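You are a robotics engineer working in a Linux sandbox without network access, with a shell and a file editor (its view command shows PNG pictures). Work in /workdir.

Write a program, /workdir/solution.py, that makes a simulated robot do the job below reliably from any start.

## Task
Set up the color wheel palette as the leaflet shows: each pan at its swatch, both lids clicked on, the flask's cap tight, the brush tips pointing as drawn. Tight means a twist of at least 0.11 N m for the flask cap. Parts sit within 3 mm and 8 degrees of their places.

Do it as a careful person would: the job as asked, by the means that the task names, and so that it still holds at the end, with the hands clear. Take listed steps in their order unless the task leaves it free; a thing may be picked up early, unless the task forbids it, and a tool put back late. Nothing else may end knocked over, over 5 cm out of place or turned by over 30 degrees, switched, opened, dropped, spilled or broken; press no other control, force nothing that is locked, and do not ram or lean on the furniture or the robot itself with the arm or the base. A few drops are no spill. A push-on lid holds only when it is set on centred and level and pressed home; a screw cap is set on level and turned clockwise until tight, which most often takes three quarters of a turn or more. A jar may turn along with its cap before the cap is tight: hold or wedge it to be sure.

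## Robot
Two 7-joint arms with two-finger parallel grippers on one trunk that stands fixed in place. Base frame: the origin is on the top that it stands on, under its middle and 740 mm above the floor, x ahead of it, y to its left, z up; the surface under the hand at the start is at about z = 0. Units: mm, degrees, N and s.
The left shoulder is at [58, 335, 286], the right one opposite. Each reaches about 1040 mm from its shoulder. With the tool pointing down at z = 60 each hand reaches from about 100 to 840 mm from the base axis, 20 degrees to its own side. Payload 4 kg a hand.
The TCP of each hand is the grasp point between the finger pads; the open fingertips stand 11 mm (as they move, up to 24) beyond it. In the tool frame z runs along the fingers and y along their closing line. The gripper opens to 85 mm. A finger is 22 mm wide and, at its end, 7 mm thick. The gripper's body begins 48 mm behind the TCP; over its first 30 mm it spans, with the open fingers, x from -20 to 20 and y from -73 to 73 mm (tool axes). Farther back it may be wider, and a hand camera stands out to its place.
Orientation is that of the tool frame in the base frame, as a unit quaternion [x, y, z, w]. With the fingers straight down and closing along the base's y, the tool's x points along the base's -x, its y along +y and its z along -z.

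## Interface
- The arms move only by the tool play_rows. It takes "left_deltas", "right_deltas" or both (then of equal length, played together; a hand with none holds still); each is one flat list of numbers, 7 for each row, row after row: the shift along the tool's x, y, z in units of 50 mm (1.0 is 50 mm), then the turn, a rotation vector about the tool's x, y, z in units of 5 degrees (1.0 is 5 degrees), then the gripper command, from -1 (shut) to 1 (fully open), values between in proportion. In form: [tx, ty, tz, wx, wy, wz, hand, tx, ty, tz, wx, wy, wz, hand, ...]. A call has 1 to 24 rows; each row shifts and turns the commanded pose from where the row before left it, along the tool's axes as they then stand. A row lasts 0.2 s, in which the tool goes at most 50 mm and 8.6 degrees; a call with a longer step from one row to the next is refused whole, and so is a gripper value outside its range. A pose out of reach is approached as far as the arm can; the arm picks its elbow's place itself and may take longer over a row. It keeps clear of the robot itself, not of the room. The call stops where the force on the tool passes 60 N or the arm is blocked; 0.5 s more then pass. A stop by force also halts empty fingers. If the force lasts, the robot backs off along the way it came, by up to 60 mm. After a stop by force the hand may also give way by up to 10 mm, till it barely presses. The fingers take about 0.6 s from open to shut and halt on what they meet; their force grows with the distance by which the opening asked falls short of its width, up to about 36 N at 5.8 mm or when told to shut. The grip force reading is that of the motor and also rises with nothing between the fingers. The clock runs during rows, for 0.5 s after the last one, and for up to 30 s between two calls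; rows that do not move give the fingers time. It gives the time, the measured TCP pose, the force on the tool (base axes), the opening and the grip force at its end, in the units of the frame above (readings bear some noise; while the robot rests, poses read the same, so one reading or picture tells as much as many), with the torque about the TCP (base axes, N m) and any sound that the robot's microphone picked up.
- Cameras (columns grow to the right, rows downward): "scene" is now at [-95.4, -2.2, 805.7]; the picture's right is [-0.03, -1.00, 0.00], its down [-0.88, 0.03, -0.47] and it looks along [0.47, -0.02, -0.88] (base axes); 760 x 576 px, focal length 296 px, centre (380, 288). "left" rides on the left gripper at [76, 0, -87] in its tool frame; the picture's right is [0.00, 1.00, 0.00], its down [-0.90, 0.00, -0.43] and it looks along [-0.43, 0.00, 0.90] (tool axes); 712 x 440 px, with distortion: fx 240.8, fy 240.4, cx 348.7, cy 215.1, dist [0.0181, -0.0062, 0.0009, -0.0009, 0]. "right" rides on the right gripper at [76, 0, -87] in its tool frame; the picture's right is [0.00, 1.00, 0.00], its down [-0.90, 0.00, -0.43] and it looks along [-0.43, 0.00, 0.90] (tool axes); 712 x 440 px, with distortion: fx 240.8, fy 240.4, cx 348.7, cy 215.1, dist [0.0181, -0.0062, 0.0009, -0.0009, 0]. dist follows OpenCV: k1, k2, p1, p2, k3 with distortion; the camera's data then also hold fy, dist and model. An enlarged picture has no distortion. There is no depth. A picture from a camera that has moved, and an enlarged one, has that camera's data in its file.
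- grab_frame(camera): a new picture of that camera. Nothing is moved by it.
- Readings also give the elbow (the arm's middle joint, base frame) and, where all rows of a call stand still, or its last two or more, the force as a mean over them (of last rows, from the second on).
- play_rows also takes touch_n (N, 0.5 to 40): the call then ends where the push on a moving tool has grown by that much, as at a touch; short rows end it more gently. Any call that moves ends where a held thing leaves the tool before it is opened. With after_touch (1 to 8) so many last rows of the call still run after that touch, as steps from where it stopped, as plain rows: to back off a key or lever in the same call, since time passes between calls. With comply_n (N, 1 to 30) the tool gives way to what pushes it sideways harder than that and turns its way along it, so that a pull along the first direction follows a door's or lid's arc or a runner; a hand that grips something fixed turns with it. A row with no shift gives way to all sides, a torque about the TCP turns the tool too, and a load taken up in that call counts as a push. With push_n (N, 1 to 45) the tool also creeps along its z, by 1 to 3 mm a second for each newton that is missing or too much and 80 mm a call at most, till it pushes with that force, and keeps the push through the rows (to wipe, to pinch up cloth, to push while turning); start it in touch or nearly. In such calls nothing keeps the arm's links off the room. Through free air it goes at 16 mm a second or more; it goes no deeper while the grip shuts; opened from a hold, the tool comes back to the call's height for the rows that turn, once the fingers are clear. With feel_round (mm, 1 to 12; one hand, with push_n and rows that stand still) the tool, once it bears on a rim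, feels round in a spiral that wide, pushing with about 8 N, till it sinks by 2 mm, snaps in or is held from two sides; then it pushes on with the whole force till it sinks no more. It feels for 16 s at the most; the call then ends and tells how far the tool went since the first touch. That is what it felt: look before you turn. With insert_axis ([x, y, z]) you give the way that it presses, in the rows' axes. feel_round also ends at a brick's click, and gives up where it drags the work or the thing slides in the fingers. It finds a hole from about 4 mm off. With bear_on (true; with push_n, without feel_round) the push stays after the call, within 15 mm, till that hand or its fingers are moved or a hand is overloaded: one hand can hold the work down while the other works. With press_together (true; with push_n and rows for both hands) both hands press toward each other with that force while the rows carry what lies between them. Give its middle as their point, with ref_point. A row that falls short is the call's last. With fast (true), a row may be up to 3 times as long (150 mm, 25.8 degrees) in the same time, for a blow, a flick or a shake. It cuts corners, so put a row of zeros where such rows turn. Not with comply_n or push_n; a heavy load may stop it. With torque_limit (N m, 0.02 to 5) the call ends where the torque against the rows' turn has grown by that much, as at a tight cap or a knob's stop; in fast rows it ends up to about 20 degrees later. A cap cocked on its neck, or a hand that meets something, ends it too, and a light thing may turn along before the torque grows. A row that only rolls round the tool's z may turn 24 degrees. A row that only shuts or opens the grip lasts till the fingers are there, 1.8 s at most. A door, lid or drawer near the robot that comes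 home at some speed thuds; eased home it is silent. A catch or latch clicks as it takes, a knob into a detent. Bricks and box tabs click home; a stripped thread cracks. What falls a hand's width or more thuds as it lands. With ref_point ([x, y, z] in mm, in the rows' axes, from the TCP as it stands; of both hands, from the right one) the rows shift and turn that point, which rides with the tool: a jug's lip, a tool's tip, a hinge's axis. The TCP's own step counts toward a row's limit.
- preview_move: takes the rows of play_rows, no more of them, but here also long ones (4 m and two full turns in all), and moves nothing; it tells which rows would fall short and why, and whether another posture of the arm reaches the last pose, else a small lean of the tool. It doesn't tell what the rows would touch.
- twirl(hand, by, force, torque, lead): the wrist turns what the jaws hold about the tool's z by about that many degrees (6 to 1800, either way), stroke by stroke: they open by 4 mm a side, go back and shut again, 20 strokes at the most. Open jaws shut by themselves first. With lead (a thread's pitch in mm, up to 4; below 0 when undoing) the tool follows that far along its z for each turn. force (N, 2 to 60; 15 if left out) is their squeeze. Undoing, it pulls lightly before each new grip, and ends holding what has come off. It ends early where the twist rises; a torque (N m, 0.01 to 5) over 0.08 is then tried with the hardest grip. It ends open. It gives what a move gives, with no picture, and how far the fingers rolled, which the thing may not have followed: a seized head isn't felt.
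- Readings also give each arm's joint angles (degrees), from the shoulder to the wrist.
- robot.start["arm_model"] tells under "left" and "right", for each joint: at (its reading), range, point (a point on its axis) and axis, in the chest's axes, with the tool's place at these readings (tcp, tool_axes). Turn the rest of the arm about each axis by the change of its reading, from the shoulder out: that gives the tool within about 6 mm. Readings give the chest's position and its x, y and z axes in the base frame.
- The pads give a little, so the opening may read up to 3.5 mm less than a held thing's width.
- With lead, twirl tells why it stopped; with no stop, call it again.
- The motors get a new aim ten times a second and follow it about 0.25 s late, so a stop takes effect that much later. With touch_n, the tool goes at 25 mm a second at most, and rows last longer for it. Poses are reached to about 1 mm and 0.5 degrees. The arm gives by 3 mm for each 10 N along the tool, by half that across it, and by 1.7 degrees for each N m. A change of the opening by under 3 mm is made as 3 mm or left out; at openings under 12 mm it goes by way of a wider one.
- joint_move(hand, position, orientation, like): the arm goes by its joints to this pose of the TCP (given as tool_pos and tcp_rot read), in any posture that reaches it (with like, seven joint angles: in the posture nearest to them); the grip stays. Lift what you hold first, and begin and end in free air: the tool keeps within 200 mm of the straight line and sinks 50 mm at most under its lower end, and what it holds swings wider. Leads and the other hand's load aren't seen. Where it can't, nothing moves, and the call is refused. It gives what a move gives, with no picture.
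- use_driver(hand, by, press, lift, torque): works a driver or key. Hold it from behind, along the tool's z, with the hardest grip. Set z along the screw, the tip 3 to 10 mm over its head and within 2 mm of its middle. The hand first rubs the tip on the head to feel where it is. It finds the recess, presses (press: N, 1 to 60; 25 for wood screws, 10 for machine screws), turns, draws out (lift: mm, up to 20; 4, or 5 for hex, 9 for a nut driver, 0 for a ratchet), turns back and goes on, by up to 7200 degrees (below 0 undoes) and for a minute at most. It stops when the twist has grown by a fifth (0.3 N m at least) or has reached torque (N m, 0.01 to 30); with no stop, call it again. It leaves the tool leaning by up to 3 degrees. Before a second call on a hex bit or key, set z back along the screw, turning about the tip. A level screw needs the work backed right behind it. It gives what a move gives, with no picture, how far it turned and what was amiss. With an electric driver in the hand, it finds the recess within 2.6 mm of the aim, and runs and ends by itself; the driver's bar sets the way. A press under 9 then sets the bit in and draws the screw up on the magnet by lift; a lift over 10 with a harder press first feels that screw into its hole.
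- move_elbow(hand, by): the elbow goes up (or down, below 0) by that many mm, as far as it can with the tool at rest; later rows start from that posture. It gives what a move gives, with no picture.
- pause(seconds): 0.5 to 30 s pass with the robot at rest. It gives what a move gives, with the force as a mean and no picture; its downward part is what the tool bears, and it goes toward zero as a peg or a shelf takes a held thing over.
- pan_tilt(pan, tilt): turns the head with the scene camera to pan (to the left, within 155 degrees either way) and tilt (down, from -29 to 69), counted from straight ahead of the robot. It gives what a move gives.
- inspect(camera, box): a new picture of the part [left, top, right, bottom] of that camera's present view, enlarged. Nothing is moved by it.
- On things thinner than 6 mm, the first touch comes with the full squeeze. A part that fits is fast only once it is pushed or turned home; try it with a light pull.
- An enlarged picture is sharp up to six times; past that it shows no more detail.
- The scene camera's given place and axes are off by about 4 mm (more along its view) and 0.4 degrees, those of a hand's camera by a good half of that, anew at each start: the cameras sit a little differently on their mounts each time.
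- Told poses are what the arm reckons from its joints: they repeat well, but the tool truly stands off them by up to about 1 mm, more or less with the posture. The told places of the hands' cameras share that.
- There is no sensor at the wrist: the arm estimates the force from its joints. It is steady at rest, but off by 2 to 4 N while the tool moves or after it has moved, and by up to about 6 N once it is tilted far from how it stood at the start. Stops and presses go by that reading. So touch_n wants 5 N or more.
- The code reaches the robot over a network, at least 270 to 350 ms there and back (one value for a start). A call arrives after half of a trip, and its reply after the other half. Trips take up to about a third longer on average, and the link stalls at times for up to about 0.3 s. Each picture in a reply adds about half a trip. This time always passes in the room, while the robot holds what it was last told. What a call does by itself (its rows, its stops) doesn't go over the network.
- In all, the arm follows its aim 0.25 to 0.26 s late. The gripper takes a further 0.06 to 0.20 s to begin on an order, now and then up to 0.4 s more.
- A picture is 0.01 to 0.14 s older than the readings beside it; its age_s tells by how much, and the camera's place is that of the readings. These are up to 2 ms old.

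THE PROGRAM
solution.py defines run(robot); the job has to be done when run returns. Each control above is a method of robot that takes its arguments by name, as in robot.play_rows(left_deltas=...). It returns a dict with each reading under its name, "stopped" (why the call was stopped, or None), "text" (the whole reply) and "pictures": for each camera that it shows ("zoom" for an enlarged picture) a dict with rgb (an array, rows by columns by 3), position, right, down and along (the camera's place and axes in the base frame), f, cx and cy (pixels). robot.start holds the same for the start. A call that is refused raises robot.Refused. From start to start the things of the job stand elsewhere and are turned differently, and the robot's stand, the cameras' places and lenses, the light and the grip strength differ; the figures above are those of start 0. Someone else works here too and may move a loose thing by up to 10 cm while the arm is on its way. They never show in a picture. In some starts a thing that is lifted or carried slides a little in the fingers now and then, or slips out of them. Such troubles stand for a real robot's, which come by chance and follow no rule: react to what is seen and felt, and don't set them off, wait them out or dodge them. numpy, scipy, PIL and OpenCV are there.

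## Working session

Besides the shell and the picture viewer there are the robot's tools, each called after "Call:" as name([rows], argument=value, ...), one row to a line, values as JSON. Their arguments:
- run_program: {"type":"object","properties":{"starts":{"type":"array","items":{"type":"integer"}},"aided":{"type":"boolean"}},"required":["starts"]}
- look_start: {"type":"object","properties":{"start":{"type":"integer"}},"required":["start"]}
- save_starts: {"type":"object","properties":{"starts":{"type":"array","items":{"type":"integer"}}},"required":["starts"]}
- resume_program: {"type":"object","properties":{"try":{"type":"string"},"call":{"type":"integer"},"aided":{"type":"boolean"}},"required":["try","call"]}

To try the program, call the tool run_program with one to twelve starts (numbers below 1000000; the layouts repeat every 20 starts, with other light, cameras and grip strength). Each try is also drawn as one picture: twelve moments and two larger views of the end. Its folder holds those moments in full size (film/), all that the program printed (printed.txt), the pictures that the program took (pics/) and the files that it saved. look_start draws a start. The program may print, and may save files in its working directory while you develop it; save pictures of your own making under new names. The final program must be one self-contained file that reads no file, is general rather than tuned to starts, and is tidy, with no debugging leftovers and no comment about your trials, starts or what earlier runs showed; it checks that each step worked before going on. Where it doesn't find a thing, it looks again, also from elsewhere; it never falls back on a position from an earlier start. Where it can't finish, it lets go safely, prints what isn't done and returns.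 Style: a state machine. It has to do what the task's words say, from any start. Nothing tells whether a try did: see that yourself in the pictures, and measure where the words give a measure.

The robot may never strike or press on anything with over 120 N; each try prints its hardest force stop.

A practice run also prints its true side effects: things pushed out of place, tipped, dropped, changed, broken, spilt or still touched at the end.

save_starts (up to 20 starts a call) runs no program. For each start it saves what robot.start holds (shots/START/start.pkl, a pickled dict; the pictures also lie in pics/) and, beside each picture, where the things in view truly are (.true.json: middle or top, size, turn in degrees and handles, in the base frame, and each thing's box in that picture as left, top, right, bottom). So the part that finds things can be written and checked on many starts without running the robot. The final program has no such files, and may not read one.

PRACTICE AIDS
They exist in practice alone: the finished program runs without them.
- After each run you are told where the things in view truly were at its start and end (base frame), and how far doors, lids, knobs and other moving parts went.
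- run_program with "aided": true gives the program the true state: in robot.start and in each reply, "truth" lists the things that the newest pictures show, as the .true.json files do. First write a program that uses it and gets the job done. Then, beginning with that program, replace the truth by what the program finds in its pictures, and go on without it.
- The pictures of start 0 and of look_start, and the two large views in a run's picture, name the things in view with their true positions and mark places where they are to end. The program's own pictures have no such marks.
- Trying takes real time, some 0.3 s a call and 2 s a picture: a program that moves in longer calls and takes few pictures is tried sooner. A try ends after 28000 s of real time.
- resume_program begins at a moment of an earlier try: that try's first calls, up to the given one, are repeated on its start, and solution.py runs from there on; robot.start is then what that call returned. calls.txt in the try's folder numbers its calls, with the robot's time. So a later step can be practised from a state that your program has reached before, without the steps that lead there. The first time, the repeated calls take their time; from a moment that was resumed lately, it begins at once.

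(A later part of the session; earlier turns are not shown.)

```bash
cd /workdir; cat src/00_head.py src/10_shapes.py src/15_kit.py
```

```text
"""Sets up the color wheel palette as its leaflet shows.

Lengths are in mm, angles in degrees, forces in N. A pose is a 4 x 4 matrix.
A part's frame has its origin in the middle of its foot, z up, x along its length.
"""
import contextlib
import copy
import functools
import itertools
from dataclasses import dataclass
from enum import Enum, auto

import cv2
import numpy as np
from numpy.linalg import inv, norm
from scipy import ndimage
from scipy.optimize import least_squares, linear_sum_assignment
from scipy.spatial.transform import Rotation

UP = np.array([0.0, 0.0, 1.0])


# ------------------------------------------------------------------ poses

def pose(position=(0, 0, 0), rotation=np.eye(3)):
    count = np.broadcast_shapes(np.shape(position)[:-1], np.shape(rotation)[:-2])
    matrix = np.tile(np.eye(4), (*count, 1, 1))
    matrix[..., :3, :3], matrix[..., :3, 3] = rotation, position
    return matrix


def turn(vector):
    return Rotation.from_rotvec(vector, degrees=True).as_matrix()


def turn_of(rotation):
    return Rotation.from_matrix(rotation).as_rotvec(degrees=True)


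def yawed(angle):
    return turn(np.multiply.outer(angle, UP))


def shifted(frame, shift):
    moved = frame.copy()
    moved[..., :3, 3] += shift
    return moved


def apply(frame, points):
    return np.asarray(points, float) @ np.swapaxes(frame[..., :3, :3], -1, -2) + (
        frame[..., None, :3, 3] if frame.ndim > 2 else frame[:3, 3])


def unit(vectors):
    return vectors / np.maximum(norm(vectors, axis=-1, keepdims=True), 1e-9)


def yaw_of(frame):
    return np.degrees(np.arctan2(frame[..., 1, 0] - frame[..., 0, 1], frame[..., 0, 0] + frame[..., 1, 1]))


def tilt_of(frame):
    return np.degrees(np.arccos(np.clip(frame[2, 2], -1, 1)))


def wrapped(angle, period=360.0):
    return (angle + period / 2) % period - period / 2


def angle_between(first, second):
    cosine = ((first[..., :3, :3] * second[..., :3, :3]).sum((-1, -2)) - 1) / 2
    return np.degrees(np.arccos(np.clip(cosine, -1, 1)))


def tool_down(yaw, lean=0.0):
    """Fingers down; at yaw 0 the camera is on the robot's side, and a lean raises it."""
    return yawed(yaw) @ turn([0, 180 + lean, 0])


def level(frame):
    return pose(frame[:3, 3], yawed(yaw_of(frame)))


def between(start, end, share, spin=0.0):
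    """The pose at a share of the straight way from start to end, turning about the vertical by about spin."""
    share = np.asarray(share, float)
    spin = spin + wrapped(yaw_of(end @ inv(start)) - spin)
    rest = turn_of(inv(start)[..., :3, :3] @ yawed(-spin) @ end[..., :3, :3])
    return pose(start[..., :3, 3] + share[..., None] * (end - start)[..., :3, 3],
                yawed(share * spin) @ start[..., :3, :3] @ turn(share[..., None] * rest))


# ------------------------------------------------------------------ shapes

@dataclass
class Solid:
    """A block with rounded upright corners, standing on the origin of its frame."""
    frame: np.ndarray
    size: tuple
    corner: float = 0.0

    def at(self, frame):
        return Solid(frame @ self.frame, self.size, self.corner)

    def local(self, points):
        return apply(inv(self.frame), points) - UP * self.size[2] / 2

    def distance(self, points):
        beyond = np.abs(self.local(points)) - np.array(self.size) / 2
        across = norm(np.maximum(beyond[..., :2] + self.corner, 0), axis=-1) - self.corner
        return np.maximum(across, beyond[..., 2])

    def hides(self, eye, points):
        start, half = self.local(eye), np.array(self.size) / 2 + 0.4
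        way = self.local(points) - start + 1e-9
        first, second = (-half - start) / way, (half - start) / way
        enters, leaves = np.minimum(first, second).max(-1), np.maximum(first, second).min(-1)
        return (enters < leaves) & (enters > 0) & (enters < 1)

    def skin(self, spacing):
        """Points all over its surface."""
        lines = [np.linspace(-side / 2, side / 2, int(side / spacing) + 2) for side in self.size]
        points = np.array(list(itertools.product(*lines)))
        points = points[(np.abs(points) >= np.array(self.size) / 2).any(1)]
        core = np.array(self.size[:2]) / 2 - self.corner
        inner = np.clip(points[:, :2], -core, core)
        rest = points[:, :2] - inner
        points[:, :2] = inner + unit(rest) * np.abs(rest).max(1, keepdims=True)
        return apply(self.frame, points + UP * self.size[2] / 2)


def block(xs, ys, zs, corner=0.0):
    size = tuple(abs(high - low) for low, high in (xs, ys, zs))
    return Solid(pose([np.mean(xs), np.mean(ys), min(zs)]), size, corner)


def post(x, y, radius, zs):
    return block((x - radius, x + radius), (y - radius, y + radius), zs, radius)


# An edge shows while the cosine between its outward way and the way to the eye lies in its window.
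ALWAYS, NEAR, FAR, CONTOUR = (-1, 1), (0.15, 1), (-1, -0.02), (-0.131, 0.131)
# Outward across an edge the picture gets whiter or darker, changes between red and green, or changes in any way.
WHITER, MUCH_WHITER, DARKER, HUE, ANY = 1, 0.3, -1, 2, 0
EDGE = np.dtype([("point", float, 3), ("along", float, 3), ("out", float, 3),
                 ("change", float), ("window", float, 2)])


def edges(points, along, out, change, window=ALWAYS):
    made = np.zeros(len(points), EDGE)
    made["point"], made["along"], made["out"] = points, along, out
    made["change"], made["window"] = change, window
    return made


def moved(model, frame):
    made = model.copy()
    made["point"] = apply(frame, model["point"])
    made["along"], made["out"] = (model[name] @ frame[:3, :3].T for name in ("along", "out"))
    return made


def spokes(angles):
    angles = np.radians(angles)
    return np.column_stack([np.cos(angles), np.sin(angles), 0 * angles])


def circle(radius, z, *look, angles=range(0, 360, 9)):
    out = spokes(angles)
    return edges(out * radius + UP * z, np.cross(UP, out), out, *look)


def rectangle(half_x, half_y, z, *look, corner=2.0, spacing=2.5):
    sides = []
    for out, (away, half) in zip(spokes([0, 90, 180, 270]), [(half_x, half_y), (half_y, half_x)] * 2):
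        along = np.cross(UP, out)
        steps = np.linspace(corner - half, half - corner, int(2 * half / spacing))
        sides.append(edges(out * away + steps[:, None] * along + UP * z, along, out, *look))
    return np.concatenate(sides)


def barrel(radius, zs, angles=range(0, 360, 15), change=ANY, flare=0.0):
    """The lines in which an upright cylinder, or a cone that flares by so much, ends for the eye."""
    out = spokes(angles)
    return np.concatenate([edges(out * (radius + flare * (z - zs[0])) + UP * z, unit(UP + flare * out),
                                 unit(out - flare * UP), change, CONTOUR) for z in zs])


# ------------------------------------------------------------------ pictures

class View:
    """A picture without distortion, its camera's pose, and the solids that block its sight."""

    def __init__(self, tiles, mount=np.eye(4), blinds=()):
        first = tiles[0]
        axes = Rotation.from_matrix(np.transpose([first["right"], first["down"], first["along"]]))
        self.told = pose(first["position"], axes.as_matrix())
        self.frame, self.blinds, self.focal = self.told @ mount, list(blinds), first["f"]
        spans = np.array([(np.array([[0, 0], tile["rgb"].shape[1::-1]]) - (tile["cx"], tile["cy"]))
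                          * self.focal / tile["f"] for tile in tiles])
        self.centre = -spans[:, 0].min(0) - 0.5
        self.size = np.round(spans[:, 1].max(0) - spans[:, 0].min(0)).astype(int)
        self.rgb = np.zeros((self.size[1], self.size[0], 3), np.uint8)
        for tile in tiles:
            scale = self.focal / tile["f"]
            offset = self.centre - scale * (np.array([tile["cx"], tile["cy"]]) - 0.5)
            cv2.warpAffine(np.ascontiguousarray(tile["rgb"]), np.column_stack([np.eye(2) * scale, offset]),
                           self.size.tolist(), self.rgb, borderMode=cv2.BORDER_TRANSPARENT)

    @property
    def eye(self):
        return self.frame[:3, 3]

    def behind(self, solids):
        """The same view with more solids in its way."""
        view = copy.copy(self)
        view.blinds = [*self.blinds, *solids]
        return view

    def project(self, points):
        local = (points - self.eye) @ self.frame[:3, :3]
        return local[..., :2] / np.maximum(local[..., 2:], 1) * self.focal + self.centre

    def onto(self, pixels, z):
        """Where the pixels' rays meet the level z."""
        flat = (np.asarray(pixels) - self.centre) / self.focal
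        rays = np.concatenate([flat, np.ones_like(flat[..., :1])], -1) @ self.frame[:3, :3].T
        return self.eye + rays * (z - self.eye[2]) / np.minimum(rays[..., 2:], -0.1)

    def grain(self, points):
        """The size of a pixel at the points."""
        return (points - self.eye) @ self.frame[:3, 2] / self.focal

    def sees(self, points, blinds=()):
        pixels = self.project(points)
        seen = ((pixels > 6) & (pixels < self.size - 7)).all(-1)
        for solid in [*self.blinds, *blinds]:
            seen &= ~solid.hides(self.eye, points)
        return seen

    def colours(self, points):
        pixels = self.project(points).reshape(-1, 2).astype(np.float32)
        padded = np.resize(pixels, (len(pixels) // 1024 + 1, 1024, 2))
        found = cv2.remap(self.rgb, padded, None, cv2.INTER_LINEAR, borderMode=cv2.BORDER_REPLICATE)
        return found.reshape(-1, 3)[:len(pixels)].reshape(points.shape).astype(np.float32)

    def visible(self, model, frames, blinds=()):
        """The edges' points and ways along and across, as the eye sees them, and which show."""
        points = apply(frames, model["point"])
        along, out = (model[name] @ np.swapaxes(frames[..., :3, :3], -1, -2) for name in ("along", "out"))
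        across = unit(np.cross(self.eye - points, along))
        facing = (np.cross(along, across) * out).sum(-1)
        shown = (facing >= model["window"][:, 0]) & (facing <= model["window"][:, 1])
        shown[shown] = self.sees(points[shown], blinds)
        return points, along, across * np.sign((across * out).sum(-1, keepdims=True)), shown

    def find_edges(self, points, along, across, change, reach):
        """How far across each edge the picture has it, and how clearly (0 to 1)."""
        step = max(0.5 * np.median(self.grain(points)), reach / 14)
        offsets = step * np.arange(-int(reach / step) - 4, int(reach / step) + 5)
        profile = self.colours(points[:, None, None] + offsets[:, None, None] * across[:, None, None]
                               + np.linspace(-0.8, 0.8, 5)[:, None] * along[:, None, None]).mean(2)
        slope = 4 * ndimage.gaussian_filter1d(channels(profile), 1.3, axis=1, order=1)
        clarity = np.tanh(contrast(slope, change[:, None]) / 80)
        peaks = (clarity[:, 1:-1] > clarity[:, :-2]) & (clarity[:, 1:-1] >= clarity[:, 2:])
        nearness = np.exp(-0.7 * (offsets[1:-1] / (reach + step)) ** 2) * (abs(offsets[1:-1]) < reach + step)
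        best = np.argmax(peaks * np.sqrt(np.maximum(clarity[:, 1:-1], 0)) * nearness, axis=1)
        before, peak, after = (np.arctanh(0.999 * clarity[np.arange(len(best)), best + k]) for k in range(3))
        fine = np.clip(0.5 * (before - after) / np.minimum(before - 2 * peak + after, -1e-6), -1, 1)
        return offsets[best + 1] + step * fine, np.clip(8 * peak - 0.3, 0, 1) * (best > 0)


def channels(colours):
    """Red, green and blue with their whiteness and redness."""
    red, green = colours[..., :1], colours[..., 1:2]
    return np.concatenate([colours, colours.min(-1, keepdims=True), 150 * (red - green) / (red + green + 20)], -1)


def contrast(step, change):
    """How much of a step in the channels is of the wanted sort."""
    return np.select([change == ANY, change == HUE], [norm(step[..., :3], axis=-1) / 1.5, abs(step[..., 4])],
                     change * step[..., 3])


def nudged(frame, step, pivot):
    """The frame shifted by step[:3] and turned about the pivot by step[3:]."""
    rotation = turn(step[..., 3:])
    return pose(rotation @ (frame[:3, 3] - pivot) + pivot + step[..., :3], rotation @ frame[:3, :3])


def equations(view, model, frame, reach, blinds):
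    """For each edge that shows: its place, the way across, its miss, its weight, and if it agrees."""
    points, along, across, shown = view.visible(model, frame, blinds)
    points, along, across = points[shown], along[shown], across[shown]
    if not shown.any():
        return points, across, *np.zeros((3, 0))
    miss, clarity = view.find_edges(points, along, across, model["change"][shown], reach)
    noise = 0.1 + 0.4 * view.grain(points)
    weight = clarity / (noise ** 2 + 0.1 * reach ** 2) / (1 + (miss / (noise + 0.3 * reach)) ** 2) ** 2
    return points, across, miss, weight, clarity * (np.abs(miss) < 0.15 + 1.5 * noise)


def fit(model, view, guess, spread, reach=2.5, axes=np.eye(3), blinds=()):
    """The pose that lays the model's edges on the picture's, and the share of edges that agree.

    spread: how far the guess may be off along and about the given axes.
    """
    frame, total = guess, np.zeros(6)
    basis = np.kron(np.eye(2), axes)
    stiffness = basis @ np.diag(1 / np.square(spread)) @ basis.T
    middle = model["point"].mean(0)
    for span in np.geomspace(reach, 0.5, 7):
        points, across, miss, weight, agree = equations(view, model, frame, span, blinds)
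        if len(points) < 12:
            return guess, 0.0
        pivot = apply(frame, middle)
        effect = np.hstack([across, np.radians(np.cross(points - pivot, across))])
        weighted = effect.T * weight / 3
        step = np.linalg.solve(weighted @ effect + stiffness, weighted @ miss - stiffness @ total)
        frame, total = nudged(frame, step, pivot), total + step
    return frame, agree.mean()


def best_guess(model, view, guesses, blinds=()):
    """The guess at which the model's edges meet most contrast."""
    points, _, across, shown = view.visible(model, guesses, blinds)
    step = channels(view.colours(points + 0.7 * across)) - channels(view.colours(points - 0.7 * across))
    score = (np.tanh(contrast(step, model["change"]) / 40) * shown).sum(1) / (shown.sum(1) + 10)
    return guesses[np.argmax(score)]


def tries(frame, pivot, *spans, axes=np.eye(3)):
    """The frame nudged by every mix of the six spans' steps, along and about the axes."""
    steps = np.array(list(itertools.product(*spans)), float)
    return nudged(frame, steps @ np.kron(np.eye(2), axes.T), pivot)


# ------------------------------------------------------------------ the kit

MAT_TOP, WHEEL_TOP = 6.0, 23.0
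LEAFLET_FOOT = 178.0
# In the wheel's frame: what parts may lie on, from the mat up to the rims of the wells.
BOARD = block((-126, 126), (-197, 133), (-WHEEL_TOP, 0), 18)
WELLS = post(0, 0, 108, (0, 4.5))
TERRACES = [block((-133, 167), (-373, 307), (-WHEEL_TOP, MAT_TOP - WHEEL_TOP)), BOARD, WELLS]
# What the hands keep clear of: the board, the leaning leaflets behind it, the brushes' cradles.
FIXTURES = [BOARD, block((0, 20), (-700, 700), (0, 310)).at(pose([LEAFLET_FOOT, 0, -WHEEL_TOP], turn([0, 28, 0]))),
            *(block((x - 3, x + 3), (-180, -132), (0, 14)) for x in (-60, 0))]


def ground_under(points, wheel):
    """The height of the highest terrace at each point or close beside it."""
    local, heights = apply(inv(wheel), points), 0
    for solid in TERRACES:
        local[..., 2] = solid.frame[2, 3]
        heights = np.where(solid.distance(local) < 2, WHEEL_TOP + solid.frame[2, 3] + solid.size[2], heights)
    return heights


# Each paint: its swatch's bearing on the wheel, and its colour beside a white of 250.
PAINTS = {"scarlet": (-90, (211, 19, 21)), "orange": (-60, (240, 103, 22)),
          "ochre": (-30, (191, 138, 27)), "lemon": (0, (250, 242, 102)),
          "turquoise": (150, (11, 186, 194)), "ultramarine": (180, (30, 64, 218)),
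          "violet": (-150, (137, 44, 190)), "rose": (-120, (241, 107, 188)),
          "black": (30, (24, 24, 25)), "gray": (60, (112, 117, 127)),
          "umber": (90, (94, 40, 19)), "sap green": (120, (70, 176, 32))}


@dataclass(eq=False)
class Kind:
    name: str
    body: Solid
    period: float        # the turn about z after which it looks the same; 0 if round
    model: np.ndarray    # its edges
    patch: tuple         # its plain patch: the height, and the ranges of length and width
    spots: np.ndarray    # where its colour shows
    whites: np.ndarray   # where it is white
    tints: dict          # the colours that it comes in
    hold: float          # the height of the fingertips over its foot in a grip
    sunk: float          # how deep it sits in or over its seat
    yaws: tuple = (0,)   # the turns to try on its patch's direction
    raised: float = 0.0  # how high it mostly lies over the ground
    drawn_on: float = 0  # how much lower it sits once it is fastened


def grid(xs, ys, zs):
    return np.array(list(itertools.product(xs, ys, zs)), float)


def brush_edges():
    """The edges of a brush's handle: its sides, the taper and the end of its butt, and its front end."""
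    top, butt = spokes(range(105, 256, 10)), spokes(range(130, 231, 20))
    upright = [barrel(4.8, range(-50, 49, 7), change=HUE),
               barrel(2.0, np.arange(-59.5, -56, 0.8), change=HUE, flare=0.5),
               edges(butt * 1.8 - UP * 60, np.cross(UP, butt), -UP, HUE),
               edges(top * 4.8 + UP * 50, np.cross(UP, top), UP, HUE)]
    return moved(np.concatenate(upright), pose([0, 0, 4.8], turn([0, 90, 0])))


def flask_edges():
    corner = moved(barrel(4.5, range(5, 38, 4), range(0, 91, 15)), pose([14.5, 14.5, 0]))
    return np.concatenate([
        circle(6.4, 53, WHITER, angles=range(0, 360, 15)), circle(9.3, 52.4, ANY, FAR),
        rectangle(18.9, 18.9, 39, ANY, (-0.55, -0.02), corner=5),
        rectangle(17, 17, 42, ANY, (-1, -0.55), corner=5), rectangle(19, 19, 1, ANY, NEAR, corner=5),
        *(moved(corner, pose(rotation=yawed(angle))) for angle in range(0, 360, 90))])


NOWHERE = np.zeros((0, 3))
PAN = Kind("pan", block((-16, 16), (-10, 10), (0, 11), 1), 180,
           np.concatenate([rectangle(15.04, 9, 11.05, MUCH_WHITER), rectangle(16.1, 10.05, 10.9, DARKER),
                           rectangle(15.7, 9.7, 1.05, ANY, NEAR)]),
           (11, (17, 40), (9, 25)), grid(range(-12, 13, 4), range(-6, 7, 4), [11]),
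           rectangle(15.5, 9.5, 11, ANY)["point"],
           {f"{name} pan": colour for name, (_, colour) in PAINTS.items()}, 4.3, 4.8, (-4, 0, 4))
CUP = Kind("cup", post(0, 0, 18, (0, 24)), 0,
           np.concatenate([circle(14.97, 24, WHITER), circle(18, 23, ANY, FAR), circle(18, 1, ANY, NEAR),
                           circle(17.05, 24, DARKER, NEAR), barrel(18.1, range(4, 21, 4))]),
           (24, (25, 36), (21, 34)), grid(range(-8, 9, 4), range(-8, 9, 4), [24]),
           circle(16, 24, ANY)["point"], {"cup": (120, 118, 115)}, 14.0, 5.1)
LID = Kind("lid", post(0, 0, 21, (0, 11)), 0,
           np.concatenate([circle(21.1, 10, ANY, FAR), circle(21, 0, ANY, NEAR),
                           circle(20.1, 11, ANY, NEAR), barrel(21.1, (3, 6))]),
           (9, (35, 58), (33, 50)), grid(range(-12, 13, 6), range(-12, 13, 6), [11]),
           NOWHERE, {"lid": (35, 90, 190)}, 2.5, 5.4, drawn_on=0.8)
FLASK = Kind("flask", block((-19, 19), (-19, 19), (0, 53), 4.5), 90, flask_edges(),
             (53, (9, 16), (7, 15)), grid((-3, 0, 3), (-3, 0, 3), [53]),
             NOWHERE, {"flask": (55, 88, 95)}, 27.0, 8.0, range(-44, 45, 4))
CAP = Kind("cap", post(0, 0, 14, (0, 13.5)), 0,
           np.concatenate([circle(13.8, 12.7, ANY, FAR), circle(13.9, 0.3, ANY, NEAR),
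                           circle(12.9, 13.5, ANY, NEAR), barrel(14, (3, 6, 9))]),
           (11, (21, 44), (20, 36)), grid(range(-8, 9, 4), range(-8, 9, 4), [13.5]),
           NOWHERE, {"cap": (56, 55, 56)}, 4.0, 2.0, drawn_on=7.3)
BRUSH = Kind("brush", block((-60, 103), (-4.8, 4.8), (0, 9.6), 1), 360, brush_edges(),
             (5, (92, 128), (6, 16)), grid(range(-45, 46, 6), (-3, 3), [8]),
             NOWHERE, {"red brush": (170, 22, 20), "green brush": (35, 115, 50)}, -4.0, 6.0,
             (-2, -1, 0, 1, 2), 10.0)
KINDS = (PAN, CUP, LID, FLASK, CAP, BRUSH)


@dataclass(eq=False)
class Step:
    """One part of the leaflet: its seat in the wheel's frame, or on the part of an earlier step."""
    name: str
    kind: Kind
    tint: str
    seat: np.ndarray
    under: "Step" = None
    placed: np.ndarray = None    # where its part was seen to sit, in the wheel's frame
    setbacks: int = 0


def leaflet():
    steps = [Step(f"{name} pan", PAN, f"{name} pan", pose(rotation=yawed(bearing)) @ pose([88, 0, 0]))
             for name, (bearing, _) in PAINTS.items()]
    cups = [Step(f"{side} cup", CUP, "cup", pose([0, y, 0])) for side, y in (("left", 46.2), ("right", -46.2))]
    lids = [Step(f"{cup.name}'s lid", LID, "lid", pose([0, 0, 18.6]), cup) for cup in cups]
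    flask = Step("flask", FLASK, "flask", pose())
    return [*steps, *cups, *lids, flask, Step("flask's cap", CAP, "cap", pose([0, 0, 51]), flask),
            Step("green brush", BRUSH, "green brush", pose([-30, -171, 7.2])),
            Step("red brush", BRUSH, "red brush", pose([-30, -141, 7.2]))]


def wheel_edges():
    """The rims of the wheel's wells, and its swatches."""
    well = np.concatenate([
        moved(np.concatenate([rectangle(16.43, 10.4, 3.7, WHITER, corner=2.5, spacing=5),
                              rectangle(18.98, 12.96, 4.8, DARKER, corner=4, spacing=5)]), pose([88, 0, 0])),
        circle(118.26, 0, ANY, angles=range(-7, 8, 2))])
    ring = np.concatenate([circle(18.53, 3.93, WHITER, angles=range(0, 360, 15)),
                           circle(21.51, 5.05, DARKER, angles=range(0, 360, 15))])
    return np.concatenate([
        *(moved(well, pose(rotation=yawed(angle))) for angle in range(0, 360, 30)),
        *(moved(ring, pose([0, y, 0])) for y in (-46.2, 46.2)),
        rectangle(19.49, 19.49, 6.9, WHITER, spacing=4), rectangle(22.6, 22.6, 8, DARKER, corner=4, spacing=4)])


WHEEL = wheel_edges()
```

```bash
cd /workdir; cat src/17_find.py src/20_chain.py
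```

```text
# ------------------------------------------------------------------ finding things

@dataclass(eq=False)
class Thing:
    kind: Kind
    frame: np.ndarray
    agreement: float
    unlike: dict    # for each tint of its kind, how unlike it looks
    grain: float    # the size of a pixel on it

    @property
    def solid(self):
        return self.kind.body.at(self.frame)

    @property
    def middle(self):
        return apply(self.frame, UP * self.kind.body.size[2] / 2)

    @property
    def tint(self):
        return min(self.unlike, key=self.unlike.get)

    @property
    def oddness(self):
        return self.unlike[self.tint]

    @property
    def merit(self):
        return self.agreement - 0.5 * self.oddness - tilt_of(self.frame) / 300

    def shows_in(self, view):
        return view.sees(apply(self.frame, self.kind.spots)).all()

    def overlaps(self, other):
        return min(self.solid.distance(other.middle), other.solid.distance(self.middle)) < 2


def hue_of(colours):
    """Each colour's hue as a pure colour, and how much of it there is (0 for gray, up to 1)."""
    low, high = np.min(colours, -1, keepdims=True), np.max(colours, -1, keepdims=True)
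    return (colours - low) / (high - low + 1), np.minimum((high - low) / (0.3 * high + 10), 1)[..., 0]


def unlikeness(colours, wanted, white=None):
    """How unlike the colours are to the wanted ones; 0 is alike, 1 quite different."""
    (hue, strength), (wanted_hue, wanted_strength) = hue_of(colours), hue_of(np.array(wanted))
    if white is None:
        brightest, dimmest = np.max(colours, -1) / 160, np.max(colours, -1) / 330
    else:
        brightest = np.max(colours, -1) / np.maximum(white, 1)
        dimmest = brightest / np.interp(white, (230, 250), (1, 1.35))
    shade = np.max(wanted, -1) / 250
    return norm([np.minimum(strength, wanted_strength) * norm(hue - wanted_hue, axis=-1),
                 0.7 * (strength - wanted_strength),
                 1.5 * (shade - np.clip(shade, dimmest, brightest))], axis=0)


def as_thing(kind, view, frame, agreement=1.0, percentile=50):
    """The part with its colour judged; a high percentile leaves out what lies in shadow."""
    spots, whites = (apply(frame, points) for points in (kind.spots, kind.whites))
    colour = np.percentile(view.colours(spots), percentile, axis=0)
    white = np.percentile(view.colours(whites).max(1), 70) if len(whites) else None
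    return Thing(kind, frame, agreement,
                 {tint: float(unlikeness(colour, wanted, white)) for tint, wanted in kind.tints.items()},
                 float(view.grain(frame[:3, 3])))


@functools.lru_cache(1)
def patches(view):
    """Compact patches that stand out all around: their middle's pixel, length, width and yaw."""
    whiteness = cv2.GaussianBlur(view.rgb.min(2), (0, 0), 0.6)
    redness = cv2.GaussianBlur(view.rgb[..., 0].astype(np.float32) - view.rgb[..., 1], (0, 0), 2)
    roughness = cv2.morphologyEx(cv2.GaussianBlur(view.rgb, (0, 0), 1), cv2.MORPH_GRADIENT, np.ones((3, 3))).max(2)
    masks = itertools.chain((whiteness > level for level in (*range(14, 80, 6), *range(80, 250, 10))),
                            (redness > level for level in (-65, -50, -38, -28, 45, 65, 85, 110)),
                            (roughness > level for level in (5, 8, 13, 22)))
    found = []
    for mask in masks:
        for outline in cv2.findContours(mask.astype(np.uint8), cv2.RETR_LIST, cv2.CHAIN_APPROX_NONE)[0]:
            if not 36 < len(outline) < 2500:
                continue
            flat = view.onto(outline[:, 0], 15)[:, :2].astype(np.float32)
            middle, sides, yaw = cv2.minAreaRect(flat)
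            if cv2.contourArea(flat) > 0.66 * sides[0] * sides[1] and min(sides) > 5:
                found.append((view.project(np.array([*middle, 15])), max(sides), min(sides),
                              yaw + 90 * (sides[1] > sides[0])))
    return found


def patches_like(view, z, lengths, widths):
    """One place and yaw for each cluster of patches that have the size when at the level z."""
    clusters = []
    scale = (view.eye[2] - z) / (view.eye[2] - 15)
    for pixel, length, width, yaw in patches(view):
        if lengths[0] < length * scale < lengths[1] and widths[0] < width * scale < widths[1]:
            place = view.onto(pixel, z)
            near = [cluster for cluster in clusters if norm(cluster[0][0] - place) < 3.5]
            if near:
                near[0].append((place, yaw))
            else:
                clusters.append([(place, yaw)])
    return [cluster[len(cluster) // 2] for cluster in sorted(clusters, key=len, reverse=True)]


def find_wheel(view):
    """The wheel's frame from its ring of swatches, or None."""
    bearings = np.array([bearing for bearing, _ in PAINTS.values()])
    colours = np.array([colour for _, colour in PAINTS.values()])
    guesses = np.array([pose(place, yawed(yaw + 90 + flip)) @ pose([-114, 0, 0]) @ pose(rotation=yawed(-bearing))
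                        for place, yaw in patches_like(view, WHEEL_TOP, (28, 44), (5, 13))
                        for flip in (0, 180) for bearing in bearings])
    if not len(guesses):
        return None
    swatches, gaps = (apply(guesses, 114 * spokes(bearings + shift)) for shift in (0, 15))
    unlike = unlikeness(view.colours(swatches), colours, view.colours(gaps).min(-1))
    likeness = (np.maximum(1 - unlike / 0.7, 0) * view.sees(swatches)).sum(1)
    for best in np.argsort(-likeness)[:3]:
        if likeness[best] < 2.5:
            break
        frame = guesses[best]
        frame = best_guess(WHEEL[::5], view, tries(frame, frame[:3, 3], range(-6, 7), range(-6, 7),
                                                   [0], [0], [0], range(-3, 4)))
        for tilt in (0.1, 0.5):
            frame, agreement = fit(WHEEL, view, frame, (3, 3, 5, tilt, tilt, 2), 2)
        if agreement > 0.3:
            return frame
    return None


def by_its_ends(view, frame, turns):
    """A brush's frame slid along the line in which it shows, to where its handle's ends are seen."""
    middle = apply(frame, [-5, 0, 4.8])
    across = unit(np.cross(middle - view.eye, frame[:3, 0]))
    axes = np.column_stack([frame[:3, 0], across, np.cross(frame[:3, 0], across)])
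    guesses = [tries(nudged(frame, np.append(np.zeros(3), frame[:3, 2] * angle), middle), middle,
                     np.arange(-14, 14, 0.7), [0], (0, -2, 2, -4, 4, -7, 7), [0], [0], [0], axes=axes)
               for angle in turns]
    return best_guess(BRUSH.model[np.abs(BRUSH.model["point"][:, 0] + 1) > 50], view, np.concatenate(guesses))


def settle(kind, view, near, scope=1):
    """The part that lies within scope of the pose near, level or leaning."""
    few = kind.model[::1 if kind is BRUSH else 1 + len(kind.model) // 110]
    top, steps = UP * kind.patch[0], range(-scope, scope + 1)
    flat = pose(apply(near, top) - top, yawed(yaw_of(near)))
    axes = flat[:3, :3]

    def fitted(guess, leeway, reach=1.5):
        spread = (3, 3, 5, 0.1 if kind is BRUSH else leeway, leeway, 6)
        frame, agreement = fit(kind.model, view, guess, spread, reach, axes)
        if kind is BRUSH:
            return fit(kind.model, view, by_its_ends(view, frame, (0, 180)), spread, 1, axes)
        return frame, agreement

    def leaning(start, bearing):
        shifts, yaws = (-1.5, 0, 1.5), (-6, 0, 6) if kind in (PAN, FLASK) else [0]
        return best_guess(few, view, tries(start, apply(start, top), shifts, shifts, [0], [0], (10, 17, 24), yaws,
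                                           axes=axes @ yawed(bearing)))

    guesses = tries(flat, apply(flat, top), steps, steps, [0], [0], [0], kind.yaws, axes=axes)
    frame, agreement = fitted(best_guess(few, view, guesses), 0.2)
    if 0.15 < agreement < 0.95:
        start = shifted(frame, apply(flat, top) - apply(frame, top)) if agreement < 0.5 else frame
        guesses = [near, *(leaning(start, bearing) for bearing in range(0, 360, 180 if kind is BRUSH else 45))]
        best, _ = max((fitted(guess, 8, 2) for guess in guesses), key=lambda result: result[1])
        best, better = fitted(best, 8)
        if better > agreement + (0.15 if kind is BRUSH else 0.05):
            frame, agreement = best, better
    return as_thing(kind, view, frame, agreement, 85 if kind is PAN else 50)


def aligned(thing, frame):
    """Of the poses in which the thing looks the same, the one nearest to the frame."""
    turned = yaw_of(inv(thing.frame) @ frame)
    period = thing.kind.period
    return thing.frame @ pose(rotation=yawed(turned - wrapped(turned, period) if period else turned))


def centred(kind, held, planned):
    """A part's pose in the tool's frame once the pads have pushed it square and to their middle."""
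    pitch = turn_of(held[:3, :3] @ planned[:3, :3].T)[1]
    return pose(held[:3, 3] * (1, 0, 1), turn([0, pitch, 0]) @ planned[:3, :3])


def gripped(kind, view, guess, tool, width):
    """The pose of the part in the fingers, where it may have slid and turned between the pads, and its agreement."""
    def worth(result):
        """The agreement, less something for a shift in depth, which the picture hardly shows."""
        return result[1] - 0.015 * abs((result[0] - guess)[:3, 3] @ unit(guess[:3, 3] - view.eye))

    x, y, _ = apply(inv(tool) @ guess, kind.model["point"]).T
    model, axes = kind.model[(x > 13) | (np.abs(y - np.mean(y)) < width / 2 - 0.6)], tool[:3, :3]
    stayed = fit(model, view, guess, (2, 1, 0.7, 0.7, 3, 0.7), 2, axes)
    if worth(stayed) > 0.93:
        return stayed
    start = shifted(guess, axes[:, 1] * (axes[:, 1] @ (stayed[0] - guess)[:3, 3]))
    few, pitches = model[::1 + len(model) // 100], np.arange(-4, 5) * (2 if kind is BRUSH else 5)
    guesses = [best_guess(few, view, tries(start, apply(tool, UP * 20), xs, [0], zs, [0], pitches, [0], axes=axes))
               for xs in np.arange(-9.5, 10).reshape(4, -1) for zs in np.linspace(-6, 7, 12).reshape(4, -1)]
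    slid = max((fit(model, view, each, (2, 1, 3, 1, 5, 1), 1.5, axes) for each in guesses), key=worth)
    return slid if worth(slid) > worth(stayed) + 0.05 else stayed


def find_things(view, wheel):
    """The parts that the view shows on this side of the leaflets."""
    found = []
    for kind, ground in itertools.product(KINDS, (MAT_TOP / 2, WHEEL_TOP)):
        height, lengths, widths = kind.patch
        for place, yaw in patches_like(view, ground + kind.raised + height, lengths, widths):
            local = apply(inv(wheel), place) * (1, 1, 0)
            if local[0] > LEAFLET_FOOT or (BOARD.distance(local) <= 0) != (ground == WHEEL_TOP):
                continue
            rough = as_thing(kind, view, pose(place - UP * height, yawed(yaw)))
            if rough.oddness < 0.55 and not any(other.merit > 0.75 and rough.overlaps(other) for other in found):
                thing = settle(kind, view, rough.frame, 1 if kind in (PAN, FLASK) else 5)
                if thing.merit > (0.62 if ground == WHEEL_TOP else 0.54) and thing.shows_in(view):
                    found.append(thing)
    things = []
    for thing in sorted(found, key=lambda thing: 0.3 * (thing.kind is CAP) - thing.merit):
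        if not any(thing.overlaps(other) for other in things):
            things.append(thing)
    return things


def lens_mount(views, wheels):
    """From the wheel as several views have it: how the camera sits off its told place, the wheel, the worst miss."""
    marks = 90 * spokes([0, 90, 180, 270])

    def misses(values):
        mount = pose(values[:3], turn(values[3:6]))
        true = apply(pose([*values[6:8], WHEEL_TOP], yawed(values[8])), marks)
        seen = [apply(view.told @ mount @ inv(view.frame) @ wheel, marks) for view, wheel in zip(views, wheels)]
        return np.append(seen - true, values[:6] * np.repeat([0.1, 1], 3))

    solved = least_squares(misses, [0, 0, 0, 0, 0, 0, *wheels[0][:2, 3], yaw_of(wheels[0])])
    return (pose(solved.x[:3], turn(solved.x[3:6])), pose([*solved.x[6:8], WHEEL_TOP], yawed(solved.x[8])),
            np.abs(solved.fun).max())


# ------------------------------------------------------------------ kinematics

class Chain:
    """An arm's seven joints; its methods work on many postures at once."""

    def __init__(self, model, chest):
        self.limits = np.array(model["range"], float)
        self.points = apply(chest, model["point"])
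        self.axes = unit(np.array(model["axis"]) @ chest[:3, :3].T)
        tool_axes = Rotation.from_matrix(np.transpose(model["tool_axes"])).as_matrix()
        self.tool = chest @ pose(model["tcp"], tool_axes)
        tools, points, axes = self.forward(-np.array([model["at"]]))
        self.tool, self.points, self.axes = tools[0], points[0], axes[0]
        self.shoulder = self.points[1]

    def forward(self, postures):
        """The tool's pose, and a point and the direction of each joint's axis."""
        count = len(postures)
        rotation, origin = np.tile(np.eye(3), (count, 1, 1)), np.zeros((count, 3))
        points, axes = np.empty((count, 7, 3)), np.empty((count, 7, 3))
        for joint, angle in enumerate(np.radians(postures).T[:, :, None, None]):
            cross = np.cross(np.eye(3), self.axes[joint])
            points[:, joint] = rotation @ self.points[joint] + origin
            axes[:, joint] = rotation @ self.axes[joint]
            rotation = rotation @ (np.eye(3) + np.sin(angle) * cross
                                   + (1 - np.cos(angle)) * cross @ cross)
            origin = points[:, joint] - rotation @ self.points[joint]
        return pose(origin, rotation) @ self.tool, points, axes

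    def follow(self, postures, goals, rounds=2):
        """The least joint motion toward the goals, as the arm makes it, and what is missed."""
        for _ in range(rounds):
            tools, points, axes = self.forward(postures)
            twist = goals[:, :3, :3] @ np.swapaxes(tools[:, :3, :3], 1, 2)
            error = np.hstack([(goals[:, :3, 3] - tools[:, :3, 3]) / 300,
                               (twist[:, [2, 0, 1], [1, 2, 0]] - twist[:, [1, 2, 0], [2, 0, 1]]) / 2])
            effect = np.concatenate([np.cross(axes, tools[:, None, :3, 3] - points) / 300, axes], 2)
            square = np.swapaxes(effect, 1, 2) @ effect + 1e-5 * np.eye(6)
            step = (effect @ np.linalg.solve(square, error[..., None]))[..., 0]
            postures = postures + np.clip(np.degrees(step), -25, 25)
        return postures, norm(error, axis=1) * 300

    def reach(self, goals, swivels):
        """Elbow-up postures for the goals, with the upper arm rolled by the swivels."""
        wrists = apply(goals, [apply(inv(self.tool), self.points[5])])[:, 0]
        toward = wrists - self.shoulder
        postures = np.zeros((len(goals), 7))
        bearing = np.degrees(np.arctan2(toward[:, 1], toward[:, 0])) * np.sign(self.axes[0, 2])
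        postures[:, 0], postures[:, 1] = bearing + 0.7 * swivels, 25
        postures[:, 2], postures[:, 3] = swivels, 110
        free = [0, 1, 3]
        for _ in range(8):
            _, points, axes = self.forward(postures)
            effect = np.cross(axes[:, free], points[:, [5]] - points[:, free])
            square = np.swapaxes(effect, 1, 2) @ effect + np.eye(3)
            step = (effect @ np.linalg.solve(square, (wrists - points[:, 5])[..., None]))[..., 0]
            postures[:, free] += np.clip(np.degrees(step), -25, 25)
        forearm = self.forward(postures)[0][:, :3, :3] @ self.tool[:3, :3].T
        rest = np.swapaxes(forearm, 1, 2) @ goals[:, :3, :3] @ self.tool[:3, :3].T
        angles = np.degrees(np.stack([np.arctan2(rest[:, 1, 2], rest[:, 0, 2]),
                                      np.arccos(np.clip(rest[:, 2, 2], -1, 1)),
                                      np.arctan2(rest[:, 2, 1], -rest[:, 2, 0])], 1))
        postures[:, 4:] = angles * np.sign(self.axes[[4, 5, 6], [2, 1, 2]])
        postures, missed = self.follow(postures, goals)
        return wrapped(postures), missed

    def slack(self, postures):
        """Degrees left to the nearest joint limit or to a stretched-out wrist."""
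        room = np.minimum(postures - self.limits[:, 0], self.limits[:, 1] - postures)
        room[:, 3] *= 3
        return np.minimum(room.min(1), 1.5 * np.abs(postures[:, 5]) - 8)
```

```bash
cd /workdir; cat src/30_robot.py src/40_plan.py
```

```text
# ------------------------------------------------------------------ the robot

class Setback(Exception):
    """A move or a check did not work out."""


def tip_reach(opening):
    """How far the fingertips stand beyond the TCP."""
    return float(np.interp(opening, [20, 32, 44, 60, 85], [24, 23.2, 21.8, 18.5, 10.7]))


def gripper(opening):
    """The solids of the palm and the fingers, in the tool's frame."""
    tip, half, palm = tip_reach(opening), opening / 2, 64 + opening / 9
    return [block((-20, 20), (-palm, palm), (-78, -48)),
            *(block((-x, x), (side * (half + inner), side * (half + outer)), (tip - top, tip - bottom))
              for x, inner, outer, bottom, top in ((11, 0, 7, 0, 38), (11, 3, 14, 7, 38), (14, 0, 34, 36, 72))
              for side in (-1, 1))]


WRIST = np.vstack([solid.skin(18) for solid in (
    post(0, 0, 40, (-140, -78)), block((60, 96), (-16, 16), (-115, -80)),
    block((-57, -28), (-25, 25), (-130, -86)), block((-46, 72), (-46, 46), (-165, -140)),
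    post(0, 0, 48, (-300, -165)))])
TRUNK = [post(0, 0, 60, (0, 80)), block((0, 80), (-32, 32), (0, 80)), post(0, 0, 35, (0, 800)),
         post(60, 333, 48, (0, 340)), post(60, -333, 48, (0, 340))]
SWIVELS = (-55, -30, -80)
TRAVEL_HEIGHT = 140.0    # of the fingertips; a move by the joints may sink 50 under it
WIDE_OPEN = 85.0


@functools.lru_cache(32)
def hand_points(opening):
    """Points on the hand, and the room that each is given."""
    skin = np.vstack([solid.skin(6) for solid in gripper(opening)])
    return np.vstack([skin, WRIST]), np.repeat([0, 7], [len(skin), len(WRIST)])


def clearance(tools, opening, solids):
    """The hand's least distance from the solids."""
    points, room = hand_points(round(opening))
    points = apply(np.reshape(tools, (-1, 4, 4)), points)
    return min((solid.distance(points) - room).min() for solid in solids)


class Camera:
    """Takes enlarged pictures, alone or joined to one view."""

    def __init__(self, robot, name):
        self.robot, self.name, self.mount = robot, name, np.eye(4)
        self.whole = View([robot.start["pictures"][name]])

    def look(self, frame, points, tiles=(1, 1), blinds=()):
        """A view of the points, for which the camera stands at frame."""
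        self.whole.frame = frame
        size, tiles = self.whole.size, np.array(tiles)
        pixels = np.clip(self.whole.project(points), 0, size)
        stride = 0.96 * (tiles - 1) + 1
        tile = size * min(max(1 / 6, *(np.ptp(pixels, axis=0) / stride / size)), *(1 / stride))
        corner = np.clip((pixels.min(0) + pixels.max(0) - tile * stride) / 2, 0, size - tile * stride)
        pictures = []
        for index in itertools.product(*map(range, tiles)):
            low = np.floor(np.maximum(corner + 0.96 * tile * index, 0))
            box = [*low, *np.minimum(low + np.round(tile), size)]
            pictures.append(self.robot.inspect(camera=self.name, box=list(map(int, box)))["pictures"]["zoom"])
        return View(pictures, self.mount, blinds)


def around(place, radius):
    return place + radius * spokes(range(0, 360, 30))


GROUND = grid(range(20, 561, 30), range(-630, 631, 30), [15])


class Arm:
    """An arm with its hand and camera. It keeps the commanded pose, on which rows build."""

    def __init__(self, robot, side):
        self.robot, self.side, self.sign, self.reply = robot, side, 1 if side == "left" else -1, robot.start
        chest = pose(robot.start["chest position"], np.transpose(robot.start["chest axes"]))
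        self.chain = Chain(robot.start["arm_model"][side], chest)
        self.camera = Camera(robot, side)
        self.lens = inv(self.tool) @ self.camera.whole.told
        self.aim, self.opening, self.holds, self.heard = self.tool, WIDE_OPEN, None, ""
        self.home = pose([350, self.sign * 500, 280], tool_down(self.sign * 30))

    def read(self, name):
        return self.reply[f"{self.side}_{name}"]

    @property
    def tool(self):
        return pose(self.read("tool_pos"), Rotation.from_quat(self.read("tcp_rot")).as_matrix())

    @property
    def tip(self):
        return apply(self.tool, UP * tip_reach(self.read("width")))

    def look(self, points, tiles=(1, 1)):
        blinds = [solid.at(self.tool) for solid in gripper(self.read("width") + 2)]
        return self.camera.look(self.tool @ self.lens, points, tiles, blinds)

    def gazes(self, place, height, yaws):
        """Poses of the tool, at the height, in which its camera is aimed at the place."""
        tools = pose(rotation=np.array([tool_down(yaw, lean) for yaw in yaws for lean in (0, 20)]))
        eyes, ways = (tools @ self.lens)[:, :3, 3], (tools @ self.lens)[:, :3, 2]
        return shifted(tools, place - eyes - ways * (place[2] - height - eyes[:, 2:]) / ways[:, 2:])

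    def vantages(self):
        """Postures from which the hand looks over its side of the table, and how well each shows each GROUND point."""
        places = grid(range(150, 451, 75), self.sign * np.arange(-50, 551, 100), [220])
        axes = [tool_down(yaw, lean) for yaw in range(0, 360, 45) for lean in (0, 25)]
        tools = pose(places[:, None], np.array(axes)).reshape(-1, 4, 4)
        postures, missed = self.chain.reach(tools, np.full(len(tools), SWIVELS[0]))
        good = [n for n in np.flatnonzero((missed < 1) & (self.chain.slack(postures) > 10))
                if clearance(tools[n], WIDE_OPEN, TRUNK) > 25]
        self.camera.whole.frame, eyes = self.lens, (tools[good] @ self.lens)[:, None, :3, 3]
        seen = self.camera.whole.sees(apply(inv(tools[good]), GROUND), gripper(WIDE_OPEN))
        for solid in TRUNK:
            seen &= ~solid.hides(eyes, GROUND)
        return postures[good], seen * np.interp(unit(eyes - GROUND)[..., 2], (0.6, 0.85), (0, 1))

    def play(self, frames, **options):
        """Moves through the poses; tells whether a touch ended it."""
        for first in range(0, len(frames), 24):
            chunk = frames[first:first + 24]
            steps = inv([self.aim, *chunk[:-1]]) @ chunk
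            rows = np.column_stack([steps[:, :3, 3] / 50, turn_of(steps[:, :3, :3]) / 5,
                                    np.full(len(chunk), 2 * self.opening / WIDE_OPEN - 1)])
            self.reply = self.robot.play_rows(**{f"{self.side}_deltas": rows.ravel().tolist()}, **options)
            self.heard += str(self.reply.get("heard") or "")
            stopped, short = self.reply["stopped"], "out of reach" in self.reply["text"]
            self.aim = self.tool if stopped or short else chunk[-1]
            if self.holds and self.read("width") < self.holds - 5:
                self.holds = None
                raise Setback("it slipped out of the fingers")
            if stopped and "as much as was asked" in stopped:
                return True
            if stopped or short:
                raise Setback(stopped or "a pose is out of reach")
        return False

    def line(self, *goals, step=25.0, spin=0.0, **options):
        """Moves straight from goal to goal, turning by about spin on the way to the last."""
        frames = [self.aim]
        for goal in goals:
            twist = spin if goal is goals[-1] else 0.0
            angle = np.hypot(twist, angle_between(frames[-1], goal))
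            count = int(max(norm(goal[:3, 3] - frames[-1][:3, 3]) / step, angle / 7)) + 1
            frames.extend(between(frames[-1], goal, np.arange(1, count + 1) / count, twist))
        return self.play(np.array(frames[1:]), **options)

    def lift(self, by, **options):
        return self.line(shifted(self.aim, UP * by), **options)

    def true_to(self, goal):
        """The pose to command for the goal, given how the tool now stands off its command beyond its play in z."""
        off = (self.aim - self.tool)[:3, 3]
        return shifted(goal, off - UP * np.clip(off[2], -1, 1))

    def grip(self, opening):
        self.opening, self.holds = float(np.clip(opening, 0, WIDE_OPEN)), None
        self.play(self.aim[None])

    def take(self, width):
        """Shuts the fingers on a thing of that width."""
        self.grip(0)
        if abs(self.read("width") - width) > 3.5:
            raise Setback("the fingers did not close on it")
        self.holds, self.heard = self.read("width"), ""

    def twirl(self, **options):
        """Turns what the fingers hold, stroke by stroke; tells by how much."""
        self.holds = None
        self.reply = self.robot.twirl(hand=self.side, **options)
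        self.aim, self.opening = self.tool, self.read("width")
        return abs(self.reply["fingers rolled"])

    def rise(self):
        """Brings the empty hand up to where it can travel, and opens it."""
        if self.tip[2] < TRAVEL_HEIGHT - 15:
            self.lift(TRAVEL_HEIGHT - self.tip[2], step=35)
        if self.opening < WIDE_OPEN:
            self.grip(WIDE_OPEN)

    def postures_at(self, goals):
        postures, missed = self.chain.reach(np.repeat(goals, len(SWIVELS), 0), np.tile(SWIVELS, len(goals)))
        return postures[missed < 1]

    def travel(self, postures, solids):
        """Goes by the joints to the handiest of the postures that it can reach on a clear way."""
        self.rise()
        slack = self.chain.slack(postures)
        for height in (0, 300) if (slack > 1).any() else ():
            if height:
                self.lift(max(height - self.aim[2, 3], 40), step=35)
            now = np.array(self.read("joint angles"))
            cost = np.abs(postures - now).max(1) + 8 * np.maximum(25 - slack, 0)
            for posture in postures[[index for index in np.argsort(cost) if slack[index] > 1][:6]]:
                way = self.chain.forward(np.linspace(now, posture, 14))[0]
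                if clearance(way[1:], WIDE_OPEN, solids) > 5 and self.swing(way[-1], posture):
                    return
        raise Setback("there is no clear way for the arm")

    def swing(self, goal, posture):
        try:
            self.reply = self.robot.joint_move(hand=self.side, position=goal[:3, 3].tolist(), like=posture.tolist(),
                                               orientation=Rotation.from_matrix(goal[:3, :3]).as_quat().tolist())
        except self.robot.Refused:
            return False
        self.aim = self.tool
        if self.reply["stopped"]:
            raise Setback(self.reply["stopped"])
        return True

    def park(self, solids):
        if norm(self.tool[:3, 3] - self.home[:3, 3]) > 20:
            self.travel(self.postures_at(self.home[None]), solids)


# ------------------------------------------------------------------ planning a move

@dataclass
class Plan:
    arm: Arm
    grasp: np.ndarray      # the tool in the part's frame
    width: float           # of the part, between the pads
    opening: float         # of the fingers on their way to it
    posture: np.ndarray    # of the arm where it looks at the part
    twist: np.ndarray      # the part in its seat's frame
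    spin: float            # the turn about the vertical on the way there
    height: float          # of the part's foot on that way


def backed(tools, height):
    """The tool drawn back along its own axis by the given height."""
    return shifted(tools, tools[..., :3, 2] / tools[..., 2:3, 2] * np.asarray(height)[..., None])


def lookouts(tools):
    return backed(tools, TRAVEL_HEIGHT + 24 - tools[..., 2, 3])


def detour(thing):
    """The shift ahead that first takes a lifted part out from beside a shoulder."""
    x, y, _ = thing.middle
    return np.array([max(240 - x, 0) * (abs(y) > 280), 0, 0])


def grasps(thing, wheel):
    """The ways to take a part by its sides above the ground, each with the part's width there and a cost."""
    kind, size, found = thing.kind, thing.kind.body.size, []
    for yaw, lean, aside in itertools.product(range(0, 360, 180 if kind is BRUSH else 90 if kind.period else 20),
                                              (0, 10, 20, 30, 40, 50, -10, -20, -30),
                                              (0, -4, 4, -8, 8) if kind is PAN else [0]):
        width, axes = size[0 if yaw % 180 == 90 else 1], tool_down(yaw, lean)
        corners = grid((-11, 11), np.outer((-1, 1), (width / 2, width / 2 + 11)).ravel(), [0]) @ axes.T
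        dip = -corners[:, 2].min()
        highest = 4 if kind is BRUSH else size[2] - 2 + 0.3 * dip
        tip = yawed(yaw) @ [aside, 0, min(kind.hold + max(dip - 1, 0), highest)]
        corners = apply(thing.frame, corners + tip)
        extra = max((ground_under(corners, wheel) + 1.3 - corners[:, 2]).max(), 0) / thing.frame[2, 2]
        if tip[2] + extra <= highest:
            cost = (abs(lean) * (3 if kind in (CAP, BRUSH) else 0.8 if lean > 0 else 1.2) + 12 * (width > size[1])
                    + 5 * (extra + abs(aside)))
            found.append((pose(tip + UP * extra - axes[:, 2] * tip_reach(width), axes), width, cost))
    if not found:
        raise Setback("the fingers cannot get at it")
    return [np.array(column) for column in zip(*found)]


def plan_move(arms, thing, seat, wheel, height, solids, shunned):
    """The easiest way to bring the thing to its seat, with its foot carried at the height."""
    kind = thing.kind
    holds, widths, hold_costs = grasps(thing, wheel)
    twists = pose(rotation=yawed(np.arange(0, 360, kind.period or 30)))
    options = []
    for arm in arms:
        if arm.sign * thing.frame[1, 3] < -220:
            continue
        chain = arm.chain
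        hold, swivel = np.indices((len(holds), len(SWIVELS))).reshape(2, -1)
        picks = thing.frame @ holds[hold]
        postures, missed = chain.reach(picks, np.take(SWIVELS, swivel))
        looking, missed_there = chain.follow(postures, lookouts(picks), 5)
        slack = np.minimum(chain.slack(postures), chain.slack(looking))
        good = np.flatnonzero((np.maximum(missed, missed_there) < 1) & (slack > 4))
        if not len(good):
            continue
        pick, twist, long_way = grid(good, range(len(twists)), range(2)).astype(int).T
        places = seat @ twists[twist] @ holds[hold[pick]]
        spins = wrapped(yaw_of(places @ inv(picks[pick])))
        spins -= 360 * np.sign(spins) * long_way
        useful = np.abs(spins) < (270 if kind.period else 130)
        pick, twist, places, spins = (each[useful] for each in (pick, twist, places, spins))
        starts = shifted(picks[pick], UP * (height - thing.frame[2, 3]) + detour(thing))
        ends = shifted(places, UP * (height - seat[2, 3]))
        moving, slack = postures[pick], slack[pick]
        for goals in (*(shifted(starts, -share * detour(thing)) for share in (1, 0.66, 0.33)),
                      *(between(starts, ends, share, spins) for share in np.linspace(0, 1, 13)), places):
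            moving, missed = chain.follow(moving, goals, 3)
            slack = np.minimum(slack, np.where(missed < 3, chain.slack(moving), -1))
        costs = (hold_costs[hold[pick]] + 1.2 * np.maximum(20 - slack, 0) + 0.04 * np.abs(spins)
                 + 0.02 * np.abs(looking[pick] - arm.read("joint angles")).max(1) + 2 * (swivel[pick] > 0)
                 + 20 * (arm.sign * (thing.frame[1, 3] - seat[1, 3]) < 0))
        for other, tool in shunned:
            alike = (15 * (other is arm) * (angle_between(picks, tool) < 25)
                     + 10 * (np.abs(picks[:, :3, 1] @ tool[:3, 1]) > 0.85))
            costs += (alike * (norm((picks - tool)[:, :3, 3], axis=1) < 30))[pick]
        options += [(costs[n], Plan(arm, holds[hold[pick[n]]], widths[hold[pick[n]]], 0, looking[pick[n]],
                                    twists[twist[n]], spins[n], height), starts[n], ends[n])
                    for n in np.flatnonzero(slack > 4)]
    return roomiest(sorted(options, key=lambda option: option[0]), thing, seat, solids)


def roomiest(options, thing, seat, solids):
    """Of the options in the order of their cost, the best when the room for the hand counts too."""
    known = {}

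    def room(tool, opening):
        key = (np.round(tool, 2) + 0).tobytes(), opening
        if key not in known:
            known[key] = clearance(tool, opening, solids)
        return known[key]

    best, least = None, np.inf
    for cost, plan, start, end in options:
        if cost >= least:
            break
        pick, place = thing.frame @ plan.grasp, seat @ plan.twist @ plan.grasp
        plan.opening = plan.width + (14 if room(pick, plan.width + 14) > 3 else 8)
        rooms = np.array([room(pick, plan.opening), room(place, plan.width + 7), room(lookouts(pick), WIDE_OPEN) - 5])
        cost += 6 * np.maximum(4 - rooms, 0).sum()
        if cost < least and rooms.min() > 0.3:
            way = [*(shifted(start, -share * detour(thing)) for share in (1, 0.5)),
                   *between(start, end, np.linspace(0, 1, 7), plan.spin)]
            if clearance(way, plan.width, solids) > 0.3:
                best, least = plan, cost
    if best is None:
        raise Setback("no hand can bring it to its place")
    return best
```

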